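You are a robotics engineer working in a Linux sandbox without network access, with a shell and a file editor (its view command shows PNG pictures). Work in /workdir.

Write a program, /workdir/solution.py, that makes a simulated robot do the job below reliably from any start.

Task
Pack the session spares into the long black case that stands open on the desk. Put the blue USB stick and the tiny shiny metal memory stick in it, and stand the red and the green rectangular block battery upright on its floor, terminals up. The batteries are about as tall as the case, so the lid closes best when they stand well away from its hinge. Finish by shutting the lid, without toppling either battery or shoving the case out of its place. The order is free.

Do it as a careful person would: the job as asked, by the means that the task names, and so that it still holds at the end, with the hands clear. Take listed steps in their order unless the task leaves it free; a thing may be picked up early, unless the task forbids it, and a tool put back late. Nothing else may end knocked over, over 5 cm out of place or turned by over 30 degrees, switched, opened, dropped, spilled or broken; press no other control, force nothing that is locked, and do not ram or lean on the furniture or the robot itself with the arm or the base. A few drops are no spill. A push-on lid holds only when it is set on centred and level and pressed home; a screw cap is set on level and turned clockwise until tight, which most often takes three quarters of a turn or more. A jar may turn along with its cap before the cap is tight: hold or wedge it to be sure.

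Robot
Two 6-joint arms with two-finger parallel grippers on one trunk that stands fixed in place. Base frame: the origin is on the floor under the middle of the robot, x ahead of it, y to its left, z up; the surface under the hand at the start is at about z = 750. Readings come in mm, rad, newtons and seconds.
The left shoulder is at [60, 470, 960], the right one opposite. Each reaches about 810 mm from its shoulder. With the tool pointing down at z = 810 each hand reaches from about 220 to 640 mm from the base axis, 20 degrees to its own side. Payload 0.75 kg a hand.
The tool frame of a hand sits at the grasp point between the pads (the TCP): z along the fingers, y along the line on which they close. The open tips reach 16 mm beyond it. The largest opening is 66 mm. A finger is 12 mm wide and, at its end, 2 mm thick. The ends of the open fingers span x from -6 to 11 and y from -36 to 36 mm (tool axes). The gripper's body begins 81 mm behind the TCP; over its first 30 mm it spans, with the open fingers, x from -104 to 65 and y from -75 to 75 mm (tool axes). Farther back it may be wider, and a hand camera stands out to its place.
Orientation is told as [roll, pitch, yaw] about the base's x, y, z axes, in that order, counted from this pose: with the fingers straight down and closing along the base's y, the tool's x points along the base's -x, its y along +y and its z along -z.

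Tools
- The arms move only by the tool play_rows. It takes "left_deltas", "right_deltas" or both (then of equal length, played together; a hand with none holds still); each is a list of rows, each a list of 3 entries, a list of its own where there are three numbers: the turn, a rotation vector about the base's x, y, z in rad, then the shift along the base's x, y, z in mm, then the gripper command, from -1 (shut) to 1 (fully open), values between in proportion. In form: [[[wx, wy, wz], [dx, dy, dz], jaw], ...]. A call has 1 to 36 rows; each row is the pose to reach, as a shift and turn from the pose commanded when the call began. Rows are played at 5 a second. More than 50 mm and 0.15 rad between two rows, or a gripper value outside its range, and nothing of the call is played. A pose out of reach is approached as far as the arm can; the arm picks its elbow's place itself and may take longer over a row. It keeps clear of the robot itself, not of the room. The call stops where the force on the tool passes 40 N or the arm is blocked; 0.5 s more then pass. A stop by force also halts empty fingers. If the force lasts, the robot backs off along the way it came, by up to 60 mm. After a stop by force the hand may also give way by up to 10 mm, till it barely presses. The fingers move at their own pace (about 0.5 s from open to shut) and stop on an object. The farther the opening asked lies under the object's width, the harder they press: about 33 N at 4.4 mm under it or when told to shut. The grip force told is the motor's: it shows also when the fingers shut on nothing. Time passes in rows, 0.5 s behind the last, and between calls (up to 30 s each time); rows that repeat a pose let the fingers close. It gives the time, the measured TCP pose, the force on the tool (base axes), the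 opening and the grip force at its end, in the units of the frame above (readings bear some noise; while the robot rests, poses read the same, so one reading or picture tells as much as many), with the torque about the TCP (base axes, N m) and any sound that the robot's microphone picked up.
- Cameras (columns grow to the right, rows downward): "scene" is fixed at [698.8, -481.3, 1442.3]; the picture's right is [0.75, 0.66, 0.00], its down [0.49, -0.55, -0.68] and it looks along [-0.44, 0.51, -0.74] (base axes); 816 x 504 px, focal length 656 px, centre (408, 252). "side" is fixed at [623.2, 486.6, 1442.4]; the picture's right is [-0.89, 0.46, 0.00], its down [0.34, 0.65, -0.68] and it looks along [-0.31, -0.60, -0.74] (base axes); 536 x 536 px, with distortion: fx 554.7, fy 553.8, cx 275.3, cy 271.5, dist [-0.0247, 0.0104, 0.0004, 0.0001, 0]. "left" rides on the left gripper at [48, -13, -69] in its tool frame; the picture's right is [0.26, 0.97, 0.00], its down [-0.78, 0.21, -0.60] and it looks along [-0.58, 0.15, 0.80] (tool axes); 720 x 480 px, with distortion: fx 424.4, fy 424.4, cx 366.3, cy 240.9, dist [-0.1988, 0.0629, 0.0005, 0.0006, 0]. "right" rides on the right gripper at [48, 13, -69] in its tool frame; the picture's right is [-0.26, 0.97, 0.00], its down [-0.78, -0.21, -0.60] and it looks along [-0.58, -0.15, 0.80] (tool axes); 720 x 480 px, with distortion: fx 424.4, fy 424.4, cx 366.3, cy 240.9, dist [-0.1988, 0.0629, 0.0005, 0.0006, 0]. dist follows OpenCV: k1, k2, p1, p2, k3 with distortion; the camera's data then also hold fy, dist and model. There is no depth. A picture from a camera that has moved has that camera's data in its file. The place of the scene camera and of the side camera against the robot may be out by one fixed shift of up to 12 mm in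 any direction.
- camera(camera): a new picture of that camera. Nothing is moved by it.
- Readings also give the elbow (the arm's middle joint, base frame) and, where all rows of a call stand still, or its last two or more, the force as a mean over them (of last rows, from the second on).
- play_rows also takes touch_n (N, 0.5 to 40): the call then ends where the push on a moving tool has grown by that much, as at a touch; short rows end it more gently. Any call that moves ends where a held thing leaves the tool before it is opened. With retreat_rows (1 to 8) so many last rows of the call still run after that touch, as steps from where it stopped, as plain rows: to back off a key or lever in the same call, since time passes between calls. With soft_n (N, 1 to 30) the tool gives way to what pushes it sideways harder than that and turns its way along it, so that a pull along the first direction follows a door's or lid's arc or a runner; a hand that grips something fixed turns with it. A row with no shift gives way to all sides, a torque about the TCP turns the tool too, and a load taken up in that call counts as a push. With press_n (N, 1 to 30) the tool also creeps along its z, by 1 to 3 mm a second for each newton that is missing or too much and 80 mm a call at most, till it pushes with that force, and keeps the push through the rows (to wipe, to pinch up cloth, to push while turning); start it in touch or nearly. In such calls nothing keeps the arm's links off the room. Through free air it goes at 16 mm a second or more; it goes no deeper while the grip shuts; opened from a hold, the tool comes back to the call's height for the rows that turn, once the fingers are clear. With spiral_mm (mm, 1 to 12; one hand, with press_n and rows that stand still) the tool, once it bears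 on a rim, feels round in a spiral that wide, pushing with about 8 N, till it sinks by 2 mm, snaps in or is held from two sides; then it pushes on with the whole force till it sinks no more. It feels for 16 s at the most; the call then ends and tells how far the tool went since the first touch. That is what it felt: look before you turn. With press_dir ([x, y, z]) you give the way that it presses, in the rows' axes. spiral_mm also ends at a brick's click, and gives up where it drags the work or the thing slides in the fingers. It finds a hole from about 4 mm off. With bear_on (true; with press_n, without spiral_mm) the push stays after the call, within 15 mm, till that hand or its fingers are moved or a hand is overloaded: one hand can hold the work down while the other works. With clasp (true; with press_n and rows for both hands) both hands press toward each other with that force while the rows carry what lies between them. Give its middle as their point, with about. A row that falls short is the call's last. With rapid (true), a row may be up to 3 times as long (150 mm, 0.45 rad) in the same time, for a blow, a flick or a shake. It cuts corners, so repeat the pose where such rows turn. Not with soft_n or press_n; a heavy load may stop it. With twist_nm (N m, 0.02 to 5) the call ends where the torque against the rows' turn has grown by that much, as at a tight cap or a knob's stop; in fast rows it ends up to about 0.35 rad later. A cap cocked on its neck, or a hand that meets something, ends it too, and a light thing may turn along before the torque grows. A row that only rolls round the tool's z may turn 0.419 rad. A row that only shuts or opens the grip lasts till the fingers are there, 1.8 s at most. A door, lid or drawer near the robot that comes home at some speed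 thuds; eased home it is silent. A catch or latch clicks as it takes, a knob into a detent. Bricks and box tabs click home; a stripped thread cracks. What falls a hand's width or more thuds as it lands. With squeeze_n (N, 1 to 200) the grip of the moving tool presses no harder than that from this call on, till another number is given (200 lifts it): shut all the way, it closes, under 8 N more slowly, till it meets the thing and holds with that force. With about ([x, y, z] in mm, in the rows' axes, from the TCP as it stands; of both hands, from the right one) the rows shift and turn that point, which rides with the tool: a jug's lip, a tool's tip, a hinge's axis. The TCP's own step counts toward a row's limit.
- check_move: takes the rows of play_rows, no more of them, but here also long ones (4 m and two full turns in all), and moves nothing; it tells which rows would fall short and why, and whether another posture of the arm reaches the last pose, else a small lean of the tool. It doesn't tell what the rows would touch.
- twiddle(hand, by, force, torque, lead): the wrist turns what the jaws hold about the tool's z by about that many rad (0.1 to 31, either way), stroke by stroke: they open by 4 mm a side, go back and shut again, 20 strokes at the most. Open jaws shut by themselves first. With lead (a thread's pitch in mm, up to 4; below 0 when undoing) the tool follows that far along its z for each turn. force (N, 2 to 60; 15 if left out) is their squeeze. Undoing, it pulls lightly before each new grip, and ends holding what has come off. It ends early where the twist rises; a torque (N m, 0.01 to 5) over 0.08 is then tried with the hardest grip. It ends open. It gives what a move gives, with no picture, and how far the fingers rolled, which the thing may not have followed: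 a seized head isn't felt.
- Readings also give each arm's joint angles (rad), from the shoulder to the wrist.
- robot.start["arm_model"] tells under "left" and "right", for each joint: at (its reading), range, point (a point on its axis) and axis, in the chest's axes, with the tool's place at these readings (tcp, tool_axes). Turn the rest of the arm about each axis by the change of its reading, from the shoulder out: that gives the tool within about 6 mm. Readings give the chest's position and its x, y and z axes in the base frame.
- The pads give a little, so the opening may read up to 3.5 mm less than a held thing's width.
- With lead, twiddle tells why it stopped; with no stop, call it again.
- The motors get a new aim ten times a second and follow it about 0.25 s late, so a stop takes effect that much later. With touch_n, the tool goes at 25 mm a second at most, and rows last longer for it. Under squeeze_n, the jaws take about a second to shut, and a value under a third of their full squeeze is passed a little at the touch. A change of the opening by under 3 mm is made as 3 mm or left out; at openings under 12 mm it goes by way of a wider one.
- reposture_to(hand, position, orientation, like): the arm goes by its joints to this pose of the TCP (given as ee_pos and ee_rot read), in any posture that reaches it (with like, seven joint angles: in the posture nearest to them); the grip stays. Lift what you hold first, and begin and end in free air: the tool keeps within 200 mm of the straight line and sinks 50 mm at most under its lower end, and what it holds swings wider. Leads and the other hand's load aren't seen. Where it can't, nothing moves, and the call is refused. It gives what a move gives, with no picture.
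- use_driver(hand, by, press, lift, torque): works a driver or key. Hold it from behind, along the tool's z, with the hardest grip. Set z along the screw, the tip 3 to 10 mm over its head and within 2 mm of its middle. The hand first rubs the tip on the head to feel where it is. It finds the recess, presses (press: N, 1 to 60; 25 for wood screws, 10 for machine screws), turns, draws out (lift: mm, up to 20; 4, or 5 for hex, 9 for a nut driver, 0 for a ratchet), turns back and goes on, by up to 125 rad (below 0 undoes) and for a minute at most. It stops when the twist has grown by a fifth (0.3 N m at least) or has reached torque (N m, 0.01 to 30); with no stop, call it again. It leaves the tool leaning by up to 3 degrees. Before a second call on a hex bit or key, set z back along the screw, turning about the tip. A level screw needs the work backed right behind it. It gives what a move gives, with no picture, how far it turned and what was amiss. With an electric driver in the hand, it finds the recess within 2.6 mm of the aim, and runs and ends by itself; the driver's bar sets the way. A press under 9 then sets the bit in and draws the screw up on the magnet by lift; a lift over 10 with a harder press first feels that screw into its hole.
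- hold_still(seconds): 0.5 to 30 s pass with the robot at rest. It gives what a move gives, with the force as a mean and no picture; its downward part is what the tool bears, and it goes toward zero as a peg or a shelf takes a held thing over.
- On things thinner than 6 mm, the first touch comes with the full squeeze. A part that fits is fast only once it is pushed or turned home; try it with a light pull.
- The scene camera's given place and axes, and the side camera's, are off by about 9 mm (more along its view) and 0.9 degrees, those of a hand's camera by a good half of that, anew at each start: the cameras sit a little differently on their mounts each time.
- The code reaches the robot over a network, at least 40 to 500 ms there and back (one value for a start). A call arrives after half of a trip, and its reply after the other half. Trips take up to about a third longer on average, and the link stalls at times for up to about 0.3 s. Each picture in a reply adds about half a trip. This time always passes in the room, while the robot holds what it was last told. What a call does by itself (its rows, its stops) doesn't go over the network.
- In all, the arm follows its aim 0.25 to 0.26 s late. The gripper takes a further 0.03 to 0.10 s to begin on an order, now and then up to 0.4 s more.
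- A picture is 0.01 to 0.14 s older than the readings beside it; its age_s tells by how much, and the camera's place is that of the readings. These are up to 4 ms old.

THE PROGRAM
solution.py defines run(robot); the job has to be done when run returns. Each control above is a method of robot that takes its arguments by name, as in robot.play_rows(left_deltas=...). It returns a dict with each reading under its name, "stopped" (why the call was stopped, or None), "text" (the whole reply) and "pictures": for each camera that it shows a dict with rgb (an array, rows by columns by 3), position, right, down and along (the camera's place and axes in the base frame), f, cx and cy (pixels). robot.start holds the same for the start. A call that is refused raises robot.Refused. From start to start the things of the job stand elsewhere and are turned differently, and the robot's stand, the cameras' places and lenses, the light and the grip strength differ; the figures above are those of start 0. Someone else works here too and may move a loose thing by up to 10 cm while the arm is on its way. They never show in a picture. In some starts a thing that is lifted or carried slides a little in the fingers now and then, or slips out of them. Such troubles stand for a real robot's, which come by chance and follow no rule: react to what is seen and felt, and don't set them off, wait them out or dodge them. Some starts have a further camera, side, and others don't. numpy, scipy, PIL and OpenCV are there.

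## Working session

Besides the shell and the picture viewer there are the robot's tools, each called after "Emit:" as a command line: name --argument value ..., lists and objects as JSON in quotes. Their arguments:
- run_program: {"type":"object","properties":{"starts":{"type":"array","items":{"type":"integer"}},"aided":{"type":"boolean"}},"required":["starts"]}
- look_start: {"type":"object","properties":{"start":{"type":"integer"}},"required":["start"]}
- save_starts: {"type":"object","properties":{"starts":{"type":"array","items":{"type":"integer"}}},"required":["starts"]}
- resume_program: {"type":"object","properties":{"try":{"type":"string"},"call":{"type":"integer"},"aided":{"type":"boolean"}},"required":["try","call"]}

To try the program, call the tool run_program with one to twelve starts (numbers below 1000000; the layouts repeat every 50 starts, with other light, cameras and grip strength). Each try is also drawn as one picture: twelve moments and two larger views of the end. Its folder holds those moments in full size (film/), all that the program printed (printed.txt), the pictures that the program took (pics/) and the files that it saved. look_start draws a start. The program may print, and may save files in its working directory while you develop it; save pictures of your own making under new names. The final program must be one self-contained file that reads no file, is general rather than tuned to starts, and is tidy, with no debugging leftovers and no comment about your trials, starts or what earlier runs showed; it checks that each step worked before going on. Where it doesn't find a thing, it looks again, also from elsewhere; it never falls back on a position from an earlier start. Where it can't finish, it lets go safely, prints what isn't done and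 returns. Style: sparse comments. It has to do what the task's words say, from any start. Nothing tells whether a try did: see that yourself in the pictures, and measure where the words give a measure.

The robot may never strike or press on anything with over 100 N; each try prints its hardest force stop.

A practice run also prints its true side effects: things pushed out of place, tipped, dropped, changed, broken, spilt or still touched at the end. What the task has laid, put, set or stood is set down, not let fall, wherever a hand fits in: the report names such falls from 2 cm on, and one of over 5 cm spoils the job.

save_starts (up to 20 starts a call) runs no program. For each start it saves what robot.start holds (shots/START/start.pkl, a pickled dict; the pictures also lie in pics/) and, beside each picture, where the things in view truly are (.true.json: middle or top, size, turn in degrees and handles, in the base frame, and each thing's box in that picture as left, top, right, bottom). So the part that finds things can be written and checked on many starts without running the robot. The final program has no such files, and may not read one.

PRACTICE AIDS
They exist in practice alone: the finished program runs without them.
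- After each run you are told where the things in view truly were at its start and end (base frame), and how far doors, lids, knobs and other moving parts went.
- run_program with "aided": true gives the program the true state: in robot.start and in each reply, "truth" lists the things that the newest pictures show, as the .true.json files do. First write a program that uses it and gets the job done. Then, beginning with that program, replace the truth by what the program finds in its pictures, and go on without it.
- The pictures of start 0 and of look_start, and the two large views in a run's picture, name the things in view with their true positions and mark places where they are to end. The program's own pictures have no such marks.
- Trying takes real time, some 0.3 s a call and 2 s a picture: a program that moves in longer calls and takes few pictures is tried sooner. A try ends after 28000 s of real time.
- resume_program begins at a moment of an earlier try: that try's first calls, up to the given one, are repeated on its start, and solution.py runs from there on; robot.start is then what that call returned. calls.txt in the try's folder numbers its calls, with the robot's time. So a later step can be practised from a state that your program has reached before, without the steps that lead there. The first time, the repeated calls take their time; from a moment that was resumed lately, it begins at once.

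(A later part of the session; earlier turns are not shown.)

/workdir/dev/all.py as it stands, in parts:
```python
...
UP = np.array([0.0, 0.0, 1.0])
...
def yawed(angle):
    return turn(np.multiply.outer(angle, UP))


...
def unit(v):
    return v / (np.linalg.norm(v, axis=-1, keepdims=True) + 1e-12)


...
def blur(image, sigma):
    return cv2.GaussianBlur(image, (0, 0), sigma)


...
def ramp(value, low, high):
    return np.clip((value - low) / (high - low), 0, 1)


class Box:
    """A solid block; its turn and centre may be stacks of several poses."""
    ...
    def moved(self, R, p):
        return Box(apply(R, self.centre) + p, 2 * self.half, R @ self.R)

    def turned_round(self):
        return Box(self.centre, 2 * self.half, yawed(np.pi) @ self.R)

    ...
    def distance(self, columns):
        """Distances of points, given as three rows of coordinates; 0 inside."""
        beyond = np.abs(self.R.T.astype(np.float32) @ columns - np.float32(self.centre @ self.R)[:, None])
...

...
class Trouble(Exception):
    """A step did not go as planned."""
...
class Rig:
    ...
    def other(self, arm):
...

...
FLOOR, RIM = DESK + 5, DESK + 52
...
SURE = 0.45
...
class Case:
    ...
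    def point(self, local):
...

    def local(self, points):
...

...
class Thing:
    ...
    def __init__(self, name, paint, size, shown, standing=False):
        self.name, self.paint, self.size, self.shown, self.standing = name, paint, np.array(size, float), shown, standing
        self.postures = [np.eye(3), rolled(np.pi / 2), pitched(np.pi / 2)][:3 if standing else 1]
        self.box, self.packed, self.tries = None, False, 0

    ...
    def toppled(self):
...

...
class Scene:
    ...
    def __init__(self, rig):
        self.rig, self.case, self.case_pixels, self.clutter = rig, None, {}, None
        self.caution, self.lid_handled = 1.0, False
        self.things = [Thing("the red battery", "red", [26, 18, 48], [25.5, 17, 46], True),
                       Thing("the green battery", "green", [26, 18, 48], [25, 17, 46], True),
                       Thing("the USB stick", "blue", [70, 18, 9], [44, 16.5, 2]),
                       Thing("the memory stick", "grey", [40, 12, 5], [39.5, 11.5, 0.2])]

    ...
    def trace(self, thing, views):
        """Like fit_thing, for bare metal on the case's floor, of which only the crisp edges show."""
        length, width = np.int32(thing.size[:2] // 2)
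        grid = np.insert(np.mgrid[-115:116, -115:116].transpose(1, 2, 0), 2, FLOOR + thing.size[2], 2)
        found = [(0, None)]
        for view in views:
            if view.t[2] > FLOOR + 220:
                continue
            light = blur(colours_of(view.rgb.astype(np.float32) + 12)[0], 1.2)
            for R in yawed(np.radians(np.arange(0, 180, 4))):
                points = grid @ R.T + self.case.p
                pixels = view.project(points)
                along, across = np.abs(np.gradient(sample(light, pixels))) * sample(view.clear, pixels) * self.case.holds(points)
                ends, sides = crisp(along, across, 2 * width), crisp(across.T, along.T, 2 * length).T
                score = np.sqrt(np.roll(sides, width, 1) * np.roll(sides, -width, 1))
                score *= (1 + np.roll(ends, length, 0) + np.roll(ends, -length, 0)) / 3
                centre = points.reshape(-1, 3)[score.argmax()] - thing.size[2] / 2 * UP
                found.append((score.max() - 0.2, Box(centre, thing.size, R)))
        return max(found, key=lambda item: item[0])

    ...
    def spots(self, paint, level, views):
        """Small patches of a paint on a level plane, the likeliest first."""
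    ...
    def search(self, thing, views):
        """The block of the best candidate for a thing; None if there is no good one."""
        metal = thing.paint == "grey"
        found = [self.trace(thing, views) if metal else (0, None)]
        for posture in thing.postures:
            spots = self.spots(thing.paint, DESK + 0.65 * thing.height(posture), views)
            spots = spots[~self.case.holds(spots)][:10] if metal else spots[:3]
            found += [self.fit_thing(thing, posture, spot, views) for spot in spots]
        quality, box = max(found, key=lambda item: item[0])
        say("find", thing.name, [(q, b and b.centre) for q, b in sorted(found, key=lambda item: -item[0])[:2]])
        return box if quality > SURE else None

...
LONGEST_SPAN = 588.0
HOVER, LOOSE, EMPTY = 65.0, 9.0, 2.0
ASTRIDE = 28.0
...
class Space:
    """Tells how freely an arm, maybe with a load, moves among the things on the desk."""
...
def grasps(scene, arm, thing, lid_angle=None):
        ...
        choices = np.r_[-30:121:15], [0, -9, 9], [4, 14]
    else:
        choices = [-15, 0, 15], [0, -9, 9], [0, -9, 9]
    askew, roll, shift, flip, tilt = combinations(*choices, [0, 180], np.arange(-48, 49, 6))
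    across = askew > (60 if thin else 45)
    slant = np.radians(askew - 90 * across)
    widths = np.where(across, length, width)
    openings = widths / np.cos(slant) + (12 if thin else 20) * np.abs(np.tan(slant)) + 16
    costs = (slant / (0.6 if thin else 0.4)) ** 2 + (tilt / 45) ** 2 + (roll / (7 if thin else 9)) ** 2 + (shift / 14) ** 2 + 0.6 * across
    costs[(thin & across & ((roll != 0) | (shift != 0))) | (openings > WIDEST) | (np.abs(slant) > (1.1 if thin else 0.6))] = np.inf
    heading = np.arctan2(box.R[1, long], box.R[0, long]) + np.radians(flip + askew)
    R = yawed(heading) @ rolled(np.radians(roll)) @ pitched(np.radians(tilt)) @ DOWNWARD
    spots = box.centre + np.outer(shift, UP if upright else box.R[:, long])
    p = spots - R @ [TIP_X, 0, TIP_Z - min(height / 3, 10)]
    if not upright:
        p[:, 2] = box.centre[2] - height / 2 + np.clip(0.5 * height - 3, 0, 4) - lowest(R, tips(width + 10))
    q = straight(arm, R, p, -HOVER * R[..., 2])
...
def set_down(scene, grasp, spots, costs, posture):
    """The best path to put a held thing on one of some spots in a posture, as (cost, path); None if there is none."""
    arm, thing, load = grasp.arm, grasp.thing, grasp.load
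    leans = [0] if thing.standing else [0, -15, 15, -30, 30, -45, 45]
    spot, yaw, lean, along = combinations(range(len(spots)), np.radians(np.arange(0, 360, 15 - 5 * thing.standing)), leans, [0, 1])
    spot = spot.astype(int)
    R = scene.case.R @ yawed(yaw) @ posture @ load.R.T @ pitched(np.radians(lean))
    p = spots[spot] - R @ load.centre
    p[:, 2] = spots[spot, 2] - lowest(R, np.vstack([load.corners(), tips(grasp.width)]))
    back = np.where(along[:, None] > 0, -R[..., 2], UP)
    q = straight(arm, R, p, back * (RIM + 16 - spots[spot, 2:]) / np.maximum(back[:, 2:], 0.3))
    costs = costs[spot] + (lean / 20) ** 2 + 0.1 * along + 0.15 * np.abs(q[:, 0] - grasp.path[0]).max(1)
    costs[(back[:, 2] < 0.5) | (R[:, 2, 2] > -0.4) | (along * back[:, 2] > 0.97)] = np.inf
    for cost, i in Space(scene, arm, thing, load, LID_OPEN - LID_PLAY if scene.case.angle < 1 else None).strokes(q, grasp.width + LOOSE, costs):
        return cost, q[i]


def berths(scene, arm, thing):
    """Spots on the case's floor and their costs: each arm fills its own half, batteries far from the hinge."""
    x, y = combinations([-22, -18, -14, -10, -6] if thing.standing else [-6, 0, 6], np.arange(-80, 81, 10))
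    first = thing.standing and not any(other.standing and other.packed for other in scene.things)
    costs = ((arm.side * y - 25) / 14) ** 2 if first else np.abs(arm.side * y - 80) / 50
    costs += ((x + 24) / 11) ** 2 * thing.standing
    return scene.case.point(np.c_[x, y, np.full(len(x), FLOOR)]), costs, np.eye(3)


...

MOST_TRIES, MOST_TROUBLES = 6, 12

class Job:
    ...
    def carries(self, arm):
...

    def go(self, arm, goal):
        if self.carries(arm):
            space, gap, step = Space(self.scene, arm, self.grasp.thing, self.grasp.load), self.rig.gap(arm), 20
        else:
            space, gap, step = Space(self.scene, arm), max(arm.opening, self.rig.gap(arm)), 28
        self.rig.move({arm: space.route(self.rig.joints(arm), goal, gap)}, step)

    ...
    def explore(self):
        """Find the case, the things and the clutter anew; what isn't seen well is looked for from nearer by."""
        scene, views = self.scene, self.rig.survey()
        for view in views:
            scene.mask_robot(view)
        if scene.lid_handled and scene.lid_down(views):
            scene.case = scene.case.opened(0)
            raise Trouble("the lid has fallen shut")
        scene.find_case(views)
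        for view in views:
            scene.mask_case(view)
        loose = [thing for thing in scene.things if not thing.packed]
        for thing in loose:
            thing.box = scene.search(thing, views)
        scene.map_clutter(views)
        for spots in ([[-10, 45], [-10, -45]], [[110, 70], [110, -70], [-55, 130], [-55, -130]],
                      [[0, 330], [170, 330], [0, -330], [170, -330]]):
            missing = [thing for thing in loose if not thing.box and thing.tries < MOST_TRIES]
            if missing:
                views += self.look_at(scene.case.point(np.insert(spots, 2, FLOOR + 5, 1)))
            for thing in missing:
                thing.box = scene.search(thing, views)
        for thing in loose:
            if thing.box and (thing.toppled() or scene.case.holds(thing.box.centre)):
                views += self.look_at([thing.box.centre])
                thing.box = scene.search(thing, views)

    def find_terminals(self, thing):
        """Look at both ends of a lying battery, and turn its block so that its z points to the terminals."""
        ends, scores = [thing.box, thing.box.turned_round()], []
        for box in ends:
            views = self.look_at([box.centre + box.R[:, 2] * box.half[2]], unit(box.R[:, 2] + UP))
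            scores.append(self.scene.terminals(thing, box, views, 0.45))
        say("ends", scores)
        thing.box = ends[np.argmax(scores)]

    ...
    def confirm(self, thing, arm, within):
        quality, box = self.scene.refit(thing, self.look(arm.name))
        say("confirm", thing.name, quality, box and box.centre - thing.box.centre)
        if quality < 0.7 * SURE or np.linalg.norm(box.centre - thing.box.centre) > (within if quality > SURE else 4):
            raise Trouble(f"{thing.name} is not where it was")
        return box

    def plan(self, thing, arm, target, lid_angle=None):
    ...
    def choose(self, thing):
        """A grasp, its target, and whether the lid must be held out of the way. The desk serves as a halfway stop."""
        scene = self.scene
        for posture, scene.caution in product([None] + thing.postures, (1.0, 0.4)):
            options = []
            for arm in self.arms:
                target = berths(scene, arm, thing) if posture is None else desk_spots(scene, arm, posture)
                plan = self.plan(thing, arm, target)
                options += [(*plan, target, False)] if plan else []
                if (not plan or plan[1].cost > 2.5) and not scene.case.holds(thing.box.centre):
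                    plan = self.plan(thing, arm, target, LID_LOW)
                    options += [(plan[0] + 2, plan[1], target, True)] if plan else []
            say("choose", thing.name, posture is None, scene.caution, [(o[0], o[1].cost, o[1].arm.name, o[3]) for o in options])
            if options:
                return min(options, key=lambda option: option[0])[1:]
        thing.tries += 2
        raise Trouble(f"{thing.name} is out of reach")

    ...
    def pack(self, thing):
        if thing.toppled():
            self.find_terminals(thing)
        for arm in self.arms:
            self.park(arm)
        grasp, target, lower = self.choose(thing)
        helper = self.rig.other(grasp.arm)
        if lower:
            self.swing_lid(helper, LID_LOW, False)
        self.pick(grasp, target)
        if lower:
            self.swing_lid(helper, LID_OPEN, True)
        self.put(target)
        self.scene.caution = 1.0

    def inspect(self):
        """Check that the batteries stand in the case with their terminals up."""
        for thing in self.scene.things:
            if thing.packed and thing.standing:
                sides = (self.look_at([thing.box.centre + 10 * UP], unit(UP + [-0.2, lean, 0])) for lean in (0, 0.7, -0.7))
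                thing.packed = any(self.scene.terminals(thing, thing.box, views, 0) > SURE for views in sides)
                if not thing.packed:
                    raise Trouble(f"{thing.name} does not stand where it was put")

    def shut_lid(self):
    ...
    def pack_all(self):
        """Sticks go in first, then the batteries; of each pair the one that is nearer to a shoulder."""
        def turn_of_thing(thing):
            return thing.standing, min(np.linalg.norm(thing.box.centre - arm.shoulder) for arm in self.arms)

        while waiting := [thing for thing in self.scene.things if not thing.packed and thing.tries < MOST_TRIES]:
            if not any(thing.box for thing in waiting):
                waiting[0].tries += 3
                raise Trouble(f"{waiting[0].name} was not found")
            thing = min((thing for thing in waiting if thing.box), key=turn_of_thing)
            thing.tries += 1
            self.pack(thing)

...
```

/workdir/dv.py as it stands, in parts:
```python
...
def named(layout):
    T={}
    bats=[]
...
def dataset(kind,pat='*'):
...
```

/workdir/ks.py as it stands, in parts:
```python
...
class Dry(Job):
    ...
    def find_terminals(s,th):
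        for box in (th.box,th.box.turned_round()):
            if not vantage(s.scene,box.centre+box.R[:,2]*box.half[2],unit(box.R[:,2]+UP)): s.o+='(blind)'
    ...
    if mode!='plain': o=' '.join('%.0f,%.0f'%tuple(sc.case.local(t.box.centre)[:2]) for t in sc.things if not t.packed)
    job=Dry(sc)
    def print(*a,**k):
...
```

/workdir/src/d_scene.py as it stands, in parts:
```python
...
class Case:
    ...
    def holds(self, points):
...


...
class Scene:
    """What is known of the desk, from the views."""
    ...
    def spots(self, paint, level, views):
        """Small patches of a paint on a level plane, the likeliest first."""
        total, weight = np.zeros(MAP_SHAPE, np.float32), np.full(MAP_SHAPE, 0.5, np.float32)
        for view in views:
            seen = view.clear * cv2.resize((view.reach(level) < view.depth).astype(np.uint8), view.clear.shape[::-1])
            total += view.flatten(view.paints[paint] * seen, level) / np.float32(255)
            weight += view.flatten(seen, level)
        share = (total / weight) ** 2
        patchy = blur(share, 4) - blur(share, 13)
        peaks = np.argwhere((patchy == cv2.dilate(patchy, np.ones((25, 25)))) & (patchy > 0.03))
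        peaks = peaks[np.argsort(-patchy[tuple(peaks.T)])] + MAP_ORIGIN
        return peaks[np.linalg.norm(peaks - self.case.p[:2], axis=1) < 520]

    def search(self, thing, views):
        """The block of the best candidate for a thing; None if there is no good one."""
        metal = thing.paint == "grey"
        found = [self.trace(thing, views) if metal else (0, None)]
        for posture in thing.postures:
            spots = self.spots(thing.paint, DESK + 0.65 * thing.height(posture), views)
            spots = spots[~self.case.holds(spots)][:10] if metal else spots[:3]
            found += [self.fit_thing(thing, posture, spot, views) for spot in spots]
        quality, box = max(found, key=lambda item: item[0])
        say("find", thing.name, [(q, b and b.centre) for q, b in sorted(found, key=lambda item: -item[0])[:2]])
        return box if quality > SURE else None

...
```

```bash
cd /workdir && python - <<'E'
s=open('src/d_scene.py').read()
s=s.replace("""        share = (total / weight) ** 2
        patchy = blur(share, 4) - blur(share, 13)
""","""        patchy = blur(total / weight, 4) - 1.6 * blur(total / weight, 13)
""")
open('src/d_scene.py','w').write(s)
E
cat > t20.py <<'E'
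exec(open('dv.py').read())
o=''
def say(*a):
    global o,F
    if a[0]=='find': F=a[2]
for k,(run,d) in enumerate(dataset('first','*_first')):
    if k%2!=int(sys.argv[1]): continue
    sc=Scene(None); sc.case=d['case']; V=d['views']; T=named(d['layout']); o=run[:6].ljust(6); t0=time.time()
    off=sc.case.p[:2]-T['microphone case']['centre'][:2]
    for th,ts in zip(sc.things,(T['bats'],T['bats'],[T['usb stick']],[T['memory stick']])):
        b=sc.search(th,V)
        if not b: o+='| NONE %.2f'%F[0][0]; continue
        e=min(np.linalg.norm(b.centre[:2]-off-t['centre'][:2]) for t in ts)
        o+='| %.2f %.2f e%2.0f%s'%(F[0][0],F[1][0],e,'~' if b.R[2,2]<.5 else ' ')
    print(o,'%.0fs'%(time.time()-t0),flush=True)
E
export OMP_NUM_THREADS=1; (python t20.py 0 > dev/a.txt 2>&1 & python t20.py 1 > dev/b.txt 2>&1; wait); cat dev/a.txt dev/b.txt
```

```text
09s27_| NONE 0.13| 0.84 0.13 e 1 | 0.88 0.88 e 7 | 0.82 0.81 e 1  4s
09s36_| NONE 0.13| 0.73 0.18 e 2 | 0.88 0.87 e 5 | 0.84 0.84 e 3  5s
10s0_f| NONE 0.19| 0.84 0.18 e 2 | 0.89 0.89 e 6 | 0.85 0.85 e 2  5s
12s1_f| NONE 0.14| 0.87 0.26 e 2 | 0.82 0.32 e 7 | 0.78 0.78 e 2  5s
14s3_f| NONE 0.18| 0.79 0.19 e 1 | 0.89 0.88 e 5 | 0.81 0.39 e 1  5s
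15s10_| NONE 0.15| NONE 0.21| 0.84 0.84 e 6 | 0.87 0.87 e 1  5s
15s13_| NONE 0.15| 0.91 0.20 e 2 | 0.86 0.85 e 6 | 0.85 0.84 e 1  5s
15s16_| NONE 0.13| 0.80 0.22 e 2 | 0.93 0.93 e 8 | 0.82 0.82 e 1  5s
15s6_f| NONE 0.13| NONE 0.18| 0.82 0.82 e 7 | 0.88 0.86 e 2  6s
15s9_f| NONE 0.16| NONE 0.17| 0.91 0.91 e 6 | 0.84 0.82 e 2  5s
16s18_| NONE 0.11| NONE 0.17| 0.89 0.89 e 7 | 0.87 0.87 e 1  4s
17s14_| NONE 0.14| NONE 0.16| 0.86 0.85 e 7 | 0.66 0.66 e 4  5s
17s20_| NONE 0.14| NONE 0.19| 0.92 0.91 e 5 | 0.70 0.70 e 4  5s
17s22_| NONE 0.15| NONE 0.21| 0.88 0.88 e 8 | 0.79 0.79 e 1  5s
09s31_| NONE 0.15| NONE 0.30| 0.80 0.26 e 5 | 0.70 0.67 e 2  4s
09s38_| NONE 0.21| NONE 0.38| 0.87 0.86 e 6 | 0.78 0.77 e 1  5s
12s12_| NONE 0.13| NONE 0.14| 0.90 0.90 e 8 | 0.83 0.83 e 1  5s
12s4_f| NONE 0.17| NONE 0.18| 0.94 0.94 e 3 | 0.85 0.85 e 4  5s
14s7_f| NONE 0.17| NONE 0.18| 0.83 0.83 e 5 | 0.83 0.83 e 0  5s
15s11_| NONE 0.10| 0.72 0.17 e 1 | 0.94 0.94 e 5 | 0.92 0.92 e 1  5s
15s15_| 0.87 0.15 e 2 | NONE 0.16| 0.89 0.89 e 6 | 0.84 0.83 e 1  5s
15s5_f| NONE 0.21| NONE 0.13| 0.92 0.90 e 7 | 0.86 0.86 e 1  5s
15s8_f| NONE 0.18| 0.63 0.18 e 1 | 0.84 0.84 e 5 | 0.84 0.84 e 1  5s
16s17_| NONE 0.20| NONE 0.18| 0.86 0.85 e 7 | 0.90 0.90 e 1  5s
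16s23_| NONE 0.14| NONE 0.18| 0.85 0.85 e 7 | 0.84 0.84 e 1  4s
17s19_| NONE 0.15| NONE 0.19| 0.89 0.88 e 5 | 0.69 0.42 e 2  5s
17s21_| NONE 0.19| NONE 0.18| 0.91 0.91 e 5 | 0.79 0.78 e 2  5s
17s2_f| 0.88 0.13 e 3 | NONE 0.18| 0.84 0.84 e 2 | 0.78 0.78 e 1  5s
```

```bash
cd /workdir && python - <<'E'
s=open('src/d_scene.py').read()
s=s.replace("""        patchy = blur(total / weight, 4) - 1.6 * blur(total / weight, 13)
""","""        share = (total / weight) ** 2
        patchy = blur(share, 4) - (2 if paint == "grey" else 1) * blur(share, 13)
""").replace("spots[~self.case.holds(spots)][:10]","spots[~self.case.holds(spots)][:12]")
open('src/d_scene.py','w').write(s)
E
export OMP_NUM_THREADS=1; (python t20.py 0 > dev/a.txt 2>&1 & python t20.py 1 > dev/b.txt 2>&1; wait); cat dev/a.txt dev/b.txt
```

```text
09s27_| 0.82 0.26 e 1 | 0.84 0.84 e 1 | 0.89 0.27 e 7 | 0.82 0.81 e 1  5s
09s36_| 0.82 0.27 e 2 | 0.71 0.24 e 2 | 0.88 0.87 e 5 | 0.84 0.34 e 3  5s
10s0_f| 0.85 0.25 e 1 | 0.85 0.27 e 2 | 0.89 0.89 e 6 | 0.86 0.85 e 2  5s
12s1_f| 0.81 0.25 e 3 | 0.86 0.35 e 2 | 0.82 0.81 e 6 | 0.78 0.78 e 2  5s
14s3_f| 0.83 0.29 e 1 | 0.81 0.43 e 1 | 0.89 0.88 e 5 | 0.81 0.79 e 1  5s
15s10_| 0.87 0.26 e 0 | 0.86 0.25 e 0 | 0.84 0.84 e 6 | 0.87 0.87 e 1  5s
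15s13_| 0.88 0.25 e 1 | 0.90 0.26 e 2 | 0.85 0.85 e 6 | 0.85 0.84 e 1  5s
15s16_| 0.85 0.22 e 1 | 0.80 0.27 e 2 | 0.93 0.93 e 8 | 0.82 0.82 e 1  5s
15s6_f| 0.85 0.33 e 2 | 0.72 0.25 e 1 | 0.82 0.20 e 7 | 0.87 0.86 e 2  5s
15s9_f| 0.76 0.28 e 1 | 0.85 0.24 e 2 | 0.91 0.91 e 6 | 0.82 0.82 e 2  5s
16s18_| 0.81 0.79 e 1 | 0.78 0.30 e 1 | 0.90 0.89 e 7 | 0.87 0.87 e 1  5s
17s14_| 0.78 0.77 e 2 | 0.82 0.23 e 2 | 0.86 0.85 e 7 | 0.66 0.42 e 4  5s
17s20_| 0.84 0.26 e 1 | 0.87 0.31 e 2 | 0.92 0.91 e 5 | 0.70 0.70 e 4  4s
17s22_| 0.88 0.28 e 1 | 0.73 0.22 e 2 | 0.88 0.88 e 8 | 0.79 0.42 e 1  4s
09s31_| 0.64 0.26 e 1 | 0.69 0.39 e 1 | 0.80 0.80 e 5 | 0.67 0.38 e 3  5s
09s38_| 0.89 0.29 e 1 | 0.86 0.37 e 1 | 0.87 0.86 e 6 | 0.78 0.78 e 1  5s
12s12_| 0.86 0.27 e 2 | 0.73 0.18 e 2 | 0.90 0.90 e 7 | 0.83 0.82 e 1  5s
12s4_f| 0.85 0.39 e 4 | 0.87 0.87 e 4 | 0.94 0.94 e 3 | 0.85 0.85 e 4  5s
14s7_f| 0.74 0.32 e 2 | 0.77 0.26 e 1 | 0.83 0.83 e 5 | 0.83 0.83 e 0  5s
15s11_| 0.81 0.26 e 2 | 0.73 0.30 e 1 | 0.94 0.94 e 5 | 0.92 0.92 e 1  5s
15s15_| 0.87 0.35 e 2 | 0.78 0.27 e 2 | 0.89 0.88 e 6 | 0.84 0.83 e 1  5s
15s5_f| 0.85 0.24 e 2 | 0.81 0.30 e 1 | 0.92 0.90 e 7 | 0.86 0.86 e 1  5s
15s8_f| 0.83 0.34 e 1 | 0.62 0.25 e 1 | 0.84 0.24 e 5 | 0.84 0.84 e 1  5s
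16s17_| 0.78 0.24 e 1 | 0.83 0.26 e 1 | 0.86 0.85 e 7 | 0.90 0.90 e 1  5s
16s23_| 0.82 0.23 e 1 | 0.74 0.73 e 1 | 0.85 0.85 e 7 | 0.84 0.84 e 1  5s
17s19_| 0.87 0.20 e 2 | 0.80 0.24 e 1 | 0.89 0.88 e 5 | 0.69 0.37 e 2  5s
17s21_| 0.85 0.23 e 1 | 0.82 0.24 e 1 | 0.91 0.91 e 5 | 0.79 0.78 e 2  4s
17s2_f| 0.88 0.23 e 3 | 0.84 0.32 e 3 | 0.84 0.27 e 3 | 0.78 0.78 e 1  4s
```

```bash
cd /workdir && python - <<'E'
def sub(f,*pairs):
    s=open(f).read()
    for a,b in pairs:
        assert s.count(a)>=1,(f,a)
        s=s.replace(a,b)
    open(f,'w').write(s)
open('ed.py','w').write('''def sub(f,*pairs):
    import glob
    f=glob.glob('/workdir/src/'+f+'_*.py')[0]; s=open(f).read()
    for a,b in pairs:
        assert s.count(a)>=1,(f,a)
        s=s.replace(a,b)
    open(f,'w').write(s)
''')
from ed import sub
sub('a',("""    def turned_round(self):
        return Box(self.centre, 2 * self.half, yawed(np.pi) @ self.R)""","""    def flipped(self):
        return Box(self.centre, 2 * self.half, self.R * [-1, 1, -1])"""))
sub('d',("turned_round","flipped"),
 ("self.box, self.packed, self.tries = None, False, 0","self.box, self.packed, self.doubtful, self.tries = None, False, False, 0"),
 ("self.caution, self.lid_handled = 1.0, False","self.caution, self.lid_handled, self.battery_side = 1.0, False, 0"),
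 ("""        quality, box = max(found, key=lambda item: item[0])
""","""        quality, box = max(found, key=lambda item: item[0])
"""),
 ("""        return box if quality > SURE else None""","""        return box if quality > SURE + 0.1 * metal else None"""),
 ("found.append((score.max() - 0.2,","found.append((score.max() - 0.1,"))
sub('e',('''def berths(scene, arm, thing):
    """Spots on the case's floor and their costs: each arm fills its own half, batteries far from the hinge."""
''','''def berths(scene, thing):
    """Spots on the case's floor and their costs: sticks in one half, batteries in the other and far from the hinge."""
'''),
("""    first = thing.standing and not any(other.standing and other.packed for other in scene.things)
    costs = ((arm.side * y - 25) / 14) ** 2 if first else np.abs(arm.side * y - 80) / 50
    costs += ((x + 24) / 11) ** 2 * thing.standing
    return scene.case.point(np.c_[x, y, np.full(len(x), FLOOR)]), costs, np.eye(3)
""","""    spots = scene.case.point(np.c_[x, scene.battery_side * y, np.full(len(x), FLOOR)])
    if not thing.standing:
        return spots, (y + 80) / 50, np.eye(3)
    packed = [other for other in scene.things if other.packed]
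    costs = (80 - y) / 50 if any(other.standing for other in packed) else ((y - 25) / 14) ** 2
    costs += sum(8 * ramp(other.box.distance(spots.T), 32, 12) for other in packed if not other.standing)
    return spots, costs + ((x + 24) / 14) ** 2, np.eye(3)
"""),
("(shift / 14) ** 2","(shift / (10 if upright else 14)) ** 2"),
("RIM + 16 - spots","RIM + SLIDE + 8 - spots"),
("HOVER, LOOSE, EMPTY = 65.0, 9.0, 2.0","HOVER, LOOSE, EMPTY, SLIDE = 65.0, 9.0, 2.0, 16.0"),
)
sub('f',("turned_round","flipped"),("berths(scene, arm, thing)","berths(scene, thing)"),
("MOST_TRIES, MOST_TROUBLES = 6, 12","MOST_TRIES, MOST_TROUBLES = 8, 12"),
("thing.tries += 2\n","thing.tries += 3\n"),("waiting[0].tries += 3","waiting[0].tries += 4"),
("""        if self.carries(arm):
            space, gap, step = Space(self.scene, arm, self.grasp.thing, self.grasp.load), self.rig.gap(arm), 20
""","""        if self.carries(arm):
            slid = self.grasp.load.moved(np.eye(3), SLIDE * UP)
            space, gap, step = Space(self.scene, arm, self.grasp.thing, slid), self.rig.gap(arm), 20
"""),
("""                thing.box = scene.search(thing, views)

    def find_terminals""","""                thing.box = scene.search(thing, views)
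        lead = sum((2 * thing.standing - 1) * scene.case.local(thing.box.centre)[1] for thing in loose if thing.box)
        scene.battery_side = scene.battery_side or (1 if lead >= 0 else -1)

    def find_terminals"""),
("Look at both ends of a lying battery,","Look at both ends of a battery,"),
("unit(box.R[:, 2] + UP))","unit(box.R[:, 2] + 1.1 * UP))"),
("""        if thing.toppled():
            self.find_terminals(thing)
""","""        thing.doubtful |= thing.toppled()
        if thing.doubtful:
            self.find_terminals(thing)
"""),
("""                if not thing.packed:
                    raise Trouble(f"{thing.name} does not stand""","""                if not thing.packed:
                    thing.doubtful = True
                    raise Trouble(f"{thing.name} does not stand"""),
("""        if quality < 0.7 * SURE or np.linalg.norm(box.centre - thing.box.centre) > (within if quality > SURE else 4):
            raise Trouble(f"{thing.name} is not where it was")
        return box
""","""        if quality > 0.7 * SURE and np.linalg.norm(box.centre - thing.box.centre) < (within if quality > SURE else 4):
            return box
        if thing.tries < 3 or quality > SURE:
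            raise Trouble(f"{thing.name} is not where it was")
        return thing.box
"""),
)
E
sed -i 's/turned_round/flipped/' ks.py; sed -i 's/    job=Dry(sc)/    sc.battery_side=1; job=Dry(sc)/' ks.py
export OMP_NUM_THREADS=1; (python ks.py plain 0:20 > dev/a.txt 2>&1 & python ks.py plain 20:40 > dev/b.txt 2>&1; wait); cat dev/a.txt dev/b.txt | cut -c1-170
```

```text
 0  |mr  0.1 t12 h 1   6,-50|Ur  1.3 t13 h 4  -0,-20|rl  1.2 t12 h18 -14, 30|gl  0.3 t 0 h18 -10, 80 141s 12s
 1  |Ur  0.0 t 0 h 1  -0,-50|mr  0.8 t18 h 1  -6,-70|rl  0.2 t12 h18 -14, 30|glL 2.7 t30 h29 -14, 70 173s 19s
 2  |Ur  0.0 t 6 h 2  -0,-50|mrL 4.1 t31 h 3   6,-10|rl  0.7 t18 h19 -10, 30|gl  4.5 t36 h30  -6, 70 183s 17s
 3  |mr  0.1 t12 h 1   6,-50|Ur  0.8 t13 h 4  -0,-60|rl  0.2 t 6 h18 -14, 30|gl  1.3 t15 h18  -6, 80 148s 15s
 4  |Ur  0.9 t 8 h 3  -0,-50|mr  0.1 t12 h 0   6,-10|rl  0.2 t 6 h18 -14, 30|glL 0.3 t 0 h18 -10, 80 173s 17s
 5  |Ur  0.0 t 6 h 1  -0,-50|mr  0.1 t12 h 1   6,-10|rl  0.2 t 0 h18 -18, 30|gl  1.4 t12 h18 -10, 80 142s 14s
 6  |mr  0.0 t 6 h 0  -0,-50|Ur  0.0 t 6 h 1  -0,-20|rl  1.9 t12 h18 -14, 30|glL 2.7 t15 h18  -6, 70 174s 20s
 7  |Ur  0.1 t 6 h 1  -0,-50|mr  0.2 t12 h 1   6,-10|rl  0.2 t 6 h18 -22, 30|glL 2.4 t 9 h18  -6, 80 177s 15s
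 8  |mr  0.0 t 6 h-0  -0,-50|Ur  0.1 t 6 h 1  -0,-20|rl  0.2 t 0 h18 -18, 30|glL 1.8 t15 h18  -6, 70 180s 16s
 9  |mr  0.0 t 6 h 0  -0,-50|Ur  0.3 t24 h 3  -0,-20|rl  0.2 t 0 h18 -18, 30|gl  2.5 t18 h28 -22, 70 149s 17s
10  |Ur  1.6 t24 h 3  -0,-60|mr  0.1 t12 h 0   6,-20|rl  0.5 t24 h19  -6, 40|gl  2.2 t24 h19  -6, 70 145s 17s
11  |mr  1.0 t30 h 2   6,-40|Ur  0.1 t12 h 2  -6,-60|rl  1.6 t12 h18 -14, 30|glL 3.3 t36 h30 -10, 70 180s 16s
12  |Ur  0.1 t 6 h 1  -0,-50|mr  2.1 t30 h 2   6,-10|rl  0.4 t18 h18 -10, 40|gl  0.4 t12 h18 -10, 80 152s 17s
13  |Ur  0.0 t 6 h 1  -0,-50|mrL 2.3 t30 h 2   6,-10|rl  0.2 t12 h18 -14, 30|gl  0.2 t 0 h18 -10, 80 178s 15s
14  |Ur  0.0 t 6 h 2  -0,-50|mr  1.4 t24 h 1   6,-20|rl  0.2 t 6 h18 -14, 30|glL 0.2 t 0 h18 -10, 80 173s 19s
15  |mr  0.0 t 6 h 0  -0,-50|Ur  0.1 t 6 h 2  -0,-20|rl  0.2 t 6 h18 -14, 30|gl  0.2 t 0 h18 -10, 80 145s 14s
16  |Ur  0.0 t 6 h 1  -0,-50|mr  0.6 t30 h 2   6,-10|rl  0.2 t 0 h18 -18, 30|gl  0.2 t 0 h18 -10, 80 147s 15s
17  |Ur  0.5 t 6 h 1  -0,-50|mr  0.5 t12 h 0   6,-10|rl  0.3 t12 h18 -14, 30|glL 1.4 t 6 h18 -10, 80 181s 21s
18  |mr  0.5 t30 h 2   6,-60|UrL 2.1 t36 h 4   6,-40|rl  0.2 t12 h18 -14, 30|gl  0.3 t 6 h18 -10, 80 182s 29s
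19  |Ur  0.0 t 6 h 1  -0,-50|mr  0.9 t13 h 2   6,-10|rl  0.2 t12 h18 -14, 30|gl  3.3 t12 h28  -6, 80 143s 15s
20  |Ur  0.6 t30 h 4  -0,-60|mr  0.9 t13 h 2   6,-20|rl  0.2 t12 h18 -14, 30|gl  0.2 t 6 h18 -10, 80 148s 19s
21  |Ur  0.0 t 6 h 2  -0,-50|mr  0.0 t 6 h 0  -0,-10|rl  0.3 t18 h18 -10, 30|gl  2.3 t20 h19  -6, 60 145s 11s
22  |Ur  0.0 t 6 h 2  -0,-50|mr  1.5 t36 h 2  -0, -0|gl  0.2 t12 h18 -18, 50|rl  1.2 t 6 h18  -6, 80 149s 9s
23  |Ur  0.0 t 6 h 1  -0,-50|mrL 7.7 t13 h 3  -0,-10|rl  1.4 t20 h19  -6, 30|gl  1.0 t18 h19 -18, 70 179s 9s
24  |mr  0.1 t12 h 1   6,-50|Ur  0.8 t13 h 4   0,-60|rl  0.2 t 6 h18 -14, 30|gl  2.3 t24 h29 -10, 70 144s 15s
25  |mr  0.6 t30 h 2   6,-50|Ur  0.1 t 0 h 1  -0,-20|rl  0.2 t12 h18 -14, 30|glL 3.7 t30 h29  -6, 70 177s 19s
26  |Ur  1.8 t 6 h 1  -0,-60|mr  0.0 t 6 h 0  -0,-20|rl  0.3 t18 h18 -10, 30|gl  0.2 t 6 h18 -10, 80 143s 16s
27  |Ur  0.0 t 6 h 2  -0,-50|mrL 1.1 t24 h 2   6,-20|rl  0.3 t18 h19 -10, 30|gl  2.8 t30 h29 -14, 70 180s 21s
28  |mr  0.0 t 6 h 0  -0,-50|Ur  0.1 t 6 h 2  -0,-20|rl  0.2 t 6 h18 -14, 30|gl  0.2 t 0 h18 -10, 80 138s 14s
29  |mr  0.1 t12 h 1   6,-50|Ur  1.4 t31 h 5  -0,-70|rl  0.2 t12 h18 -14, 30|gl  3.8 t30 h29 -14, 70 148s 17s
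30  |Ur  0.0 t 6 h 1  -0,-50|mrL 1.9 t 8 h 1   6,-10|rl  0.4 t24 h19  -6, 40 <the green battery is out of reach> <the green battery is out of reach> <the green battery is
31  |mr  0.2 t18 h 1  -6,-60|Ur  2.2 t24 h 3  -0,-40|rl  0.2 t 0 h18 -18, 20|gl  2.5 t 6 h28 -22, 70 141s 12s
32  |Ur  0.0 t 0 h 1  -0,-50|mr  1.7 t42 h 3   0,-70|rl  0.4 t12 h18 -14, 30|gl  0.2 t 6 h18 -10, 80 140s 24s
33  |Ur  0.0 t 0 h 1  -0,-50|mr  0.8 t 6 h 1   6,-10|rl  0.2 t12 h18 -14, 30|gl  2.3 t12 h18  -6, 80 142s 23s
34  |Ur  0.0 t 6 h 2  -0,-50|mr  0.6 t 0 h-1   6,-20|rl  0.7 t12 h18 -14, 30|gl  2.1 t18 h28 -22, 70 142s 17s
35  |mr  0.2 t12 h 1   6,-50|Ur  0.1 t12 h 2  -6,-60|rl  0.2 t12 h18 -14, 30|gl  3.5 t30 h29  -6, 70 142s 27s
36  |mr  0.0 t 6 h-0  -0,-50|Ur  0.5 t 6 h 2  -0,-20|rl  0.7 t12 h18 -22, 30|glL 1.2 t 6 h18 -10, 80 172s 16s
37  |Ur  0.0 t 6 h 2  -0,-50|mr  0.0 t 0 h-1   6,-10|rl  0.3 t12 h18 -14, 30|gl  0.4 t 0 h18 -10, 80 141s 17s
38  |Ur  0.0 t 0 h 1  -0,-50|mr  2.4 t48 h 3   0,-70|rl  0.2 t12 h18 -14, 30 <the green battery is out of reach> <the green battery is out of reach> <the green battery is
39  |Ur  0.0 t 6 h 2  -0,-50|mr  1.0 t13 h 2   6,-10|gl  0.2 t 0 h18 -18, 30|rl  0.6 t 6 h18 -10, 80 146s 17s
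```

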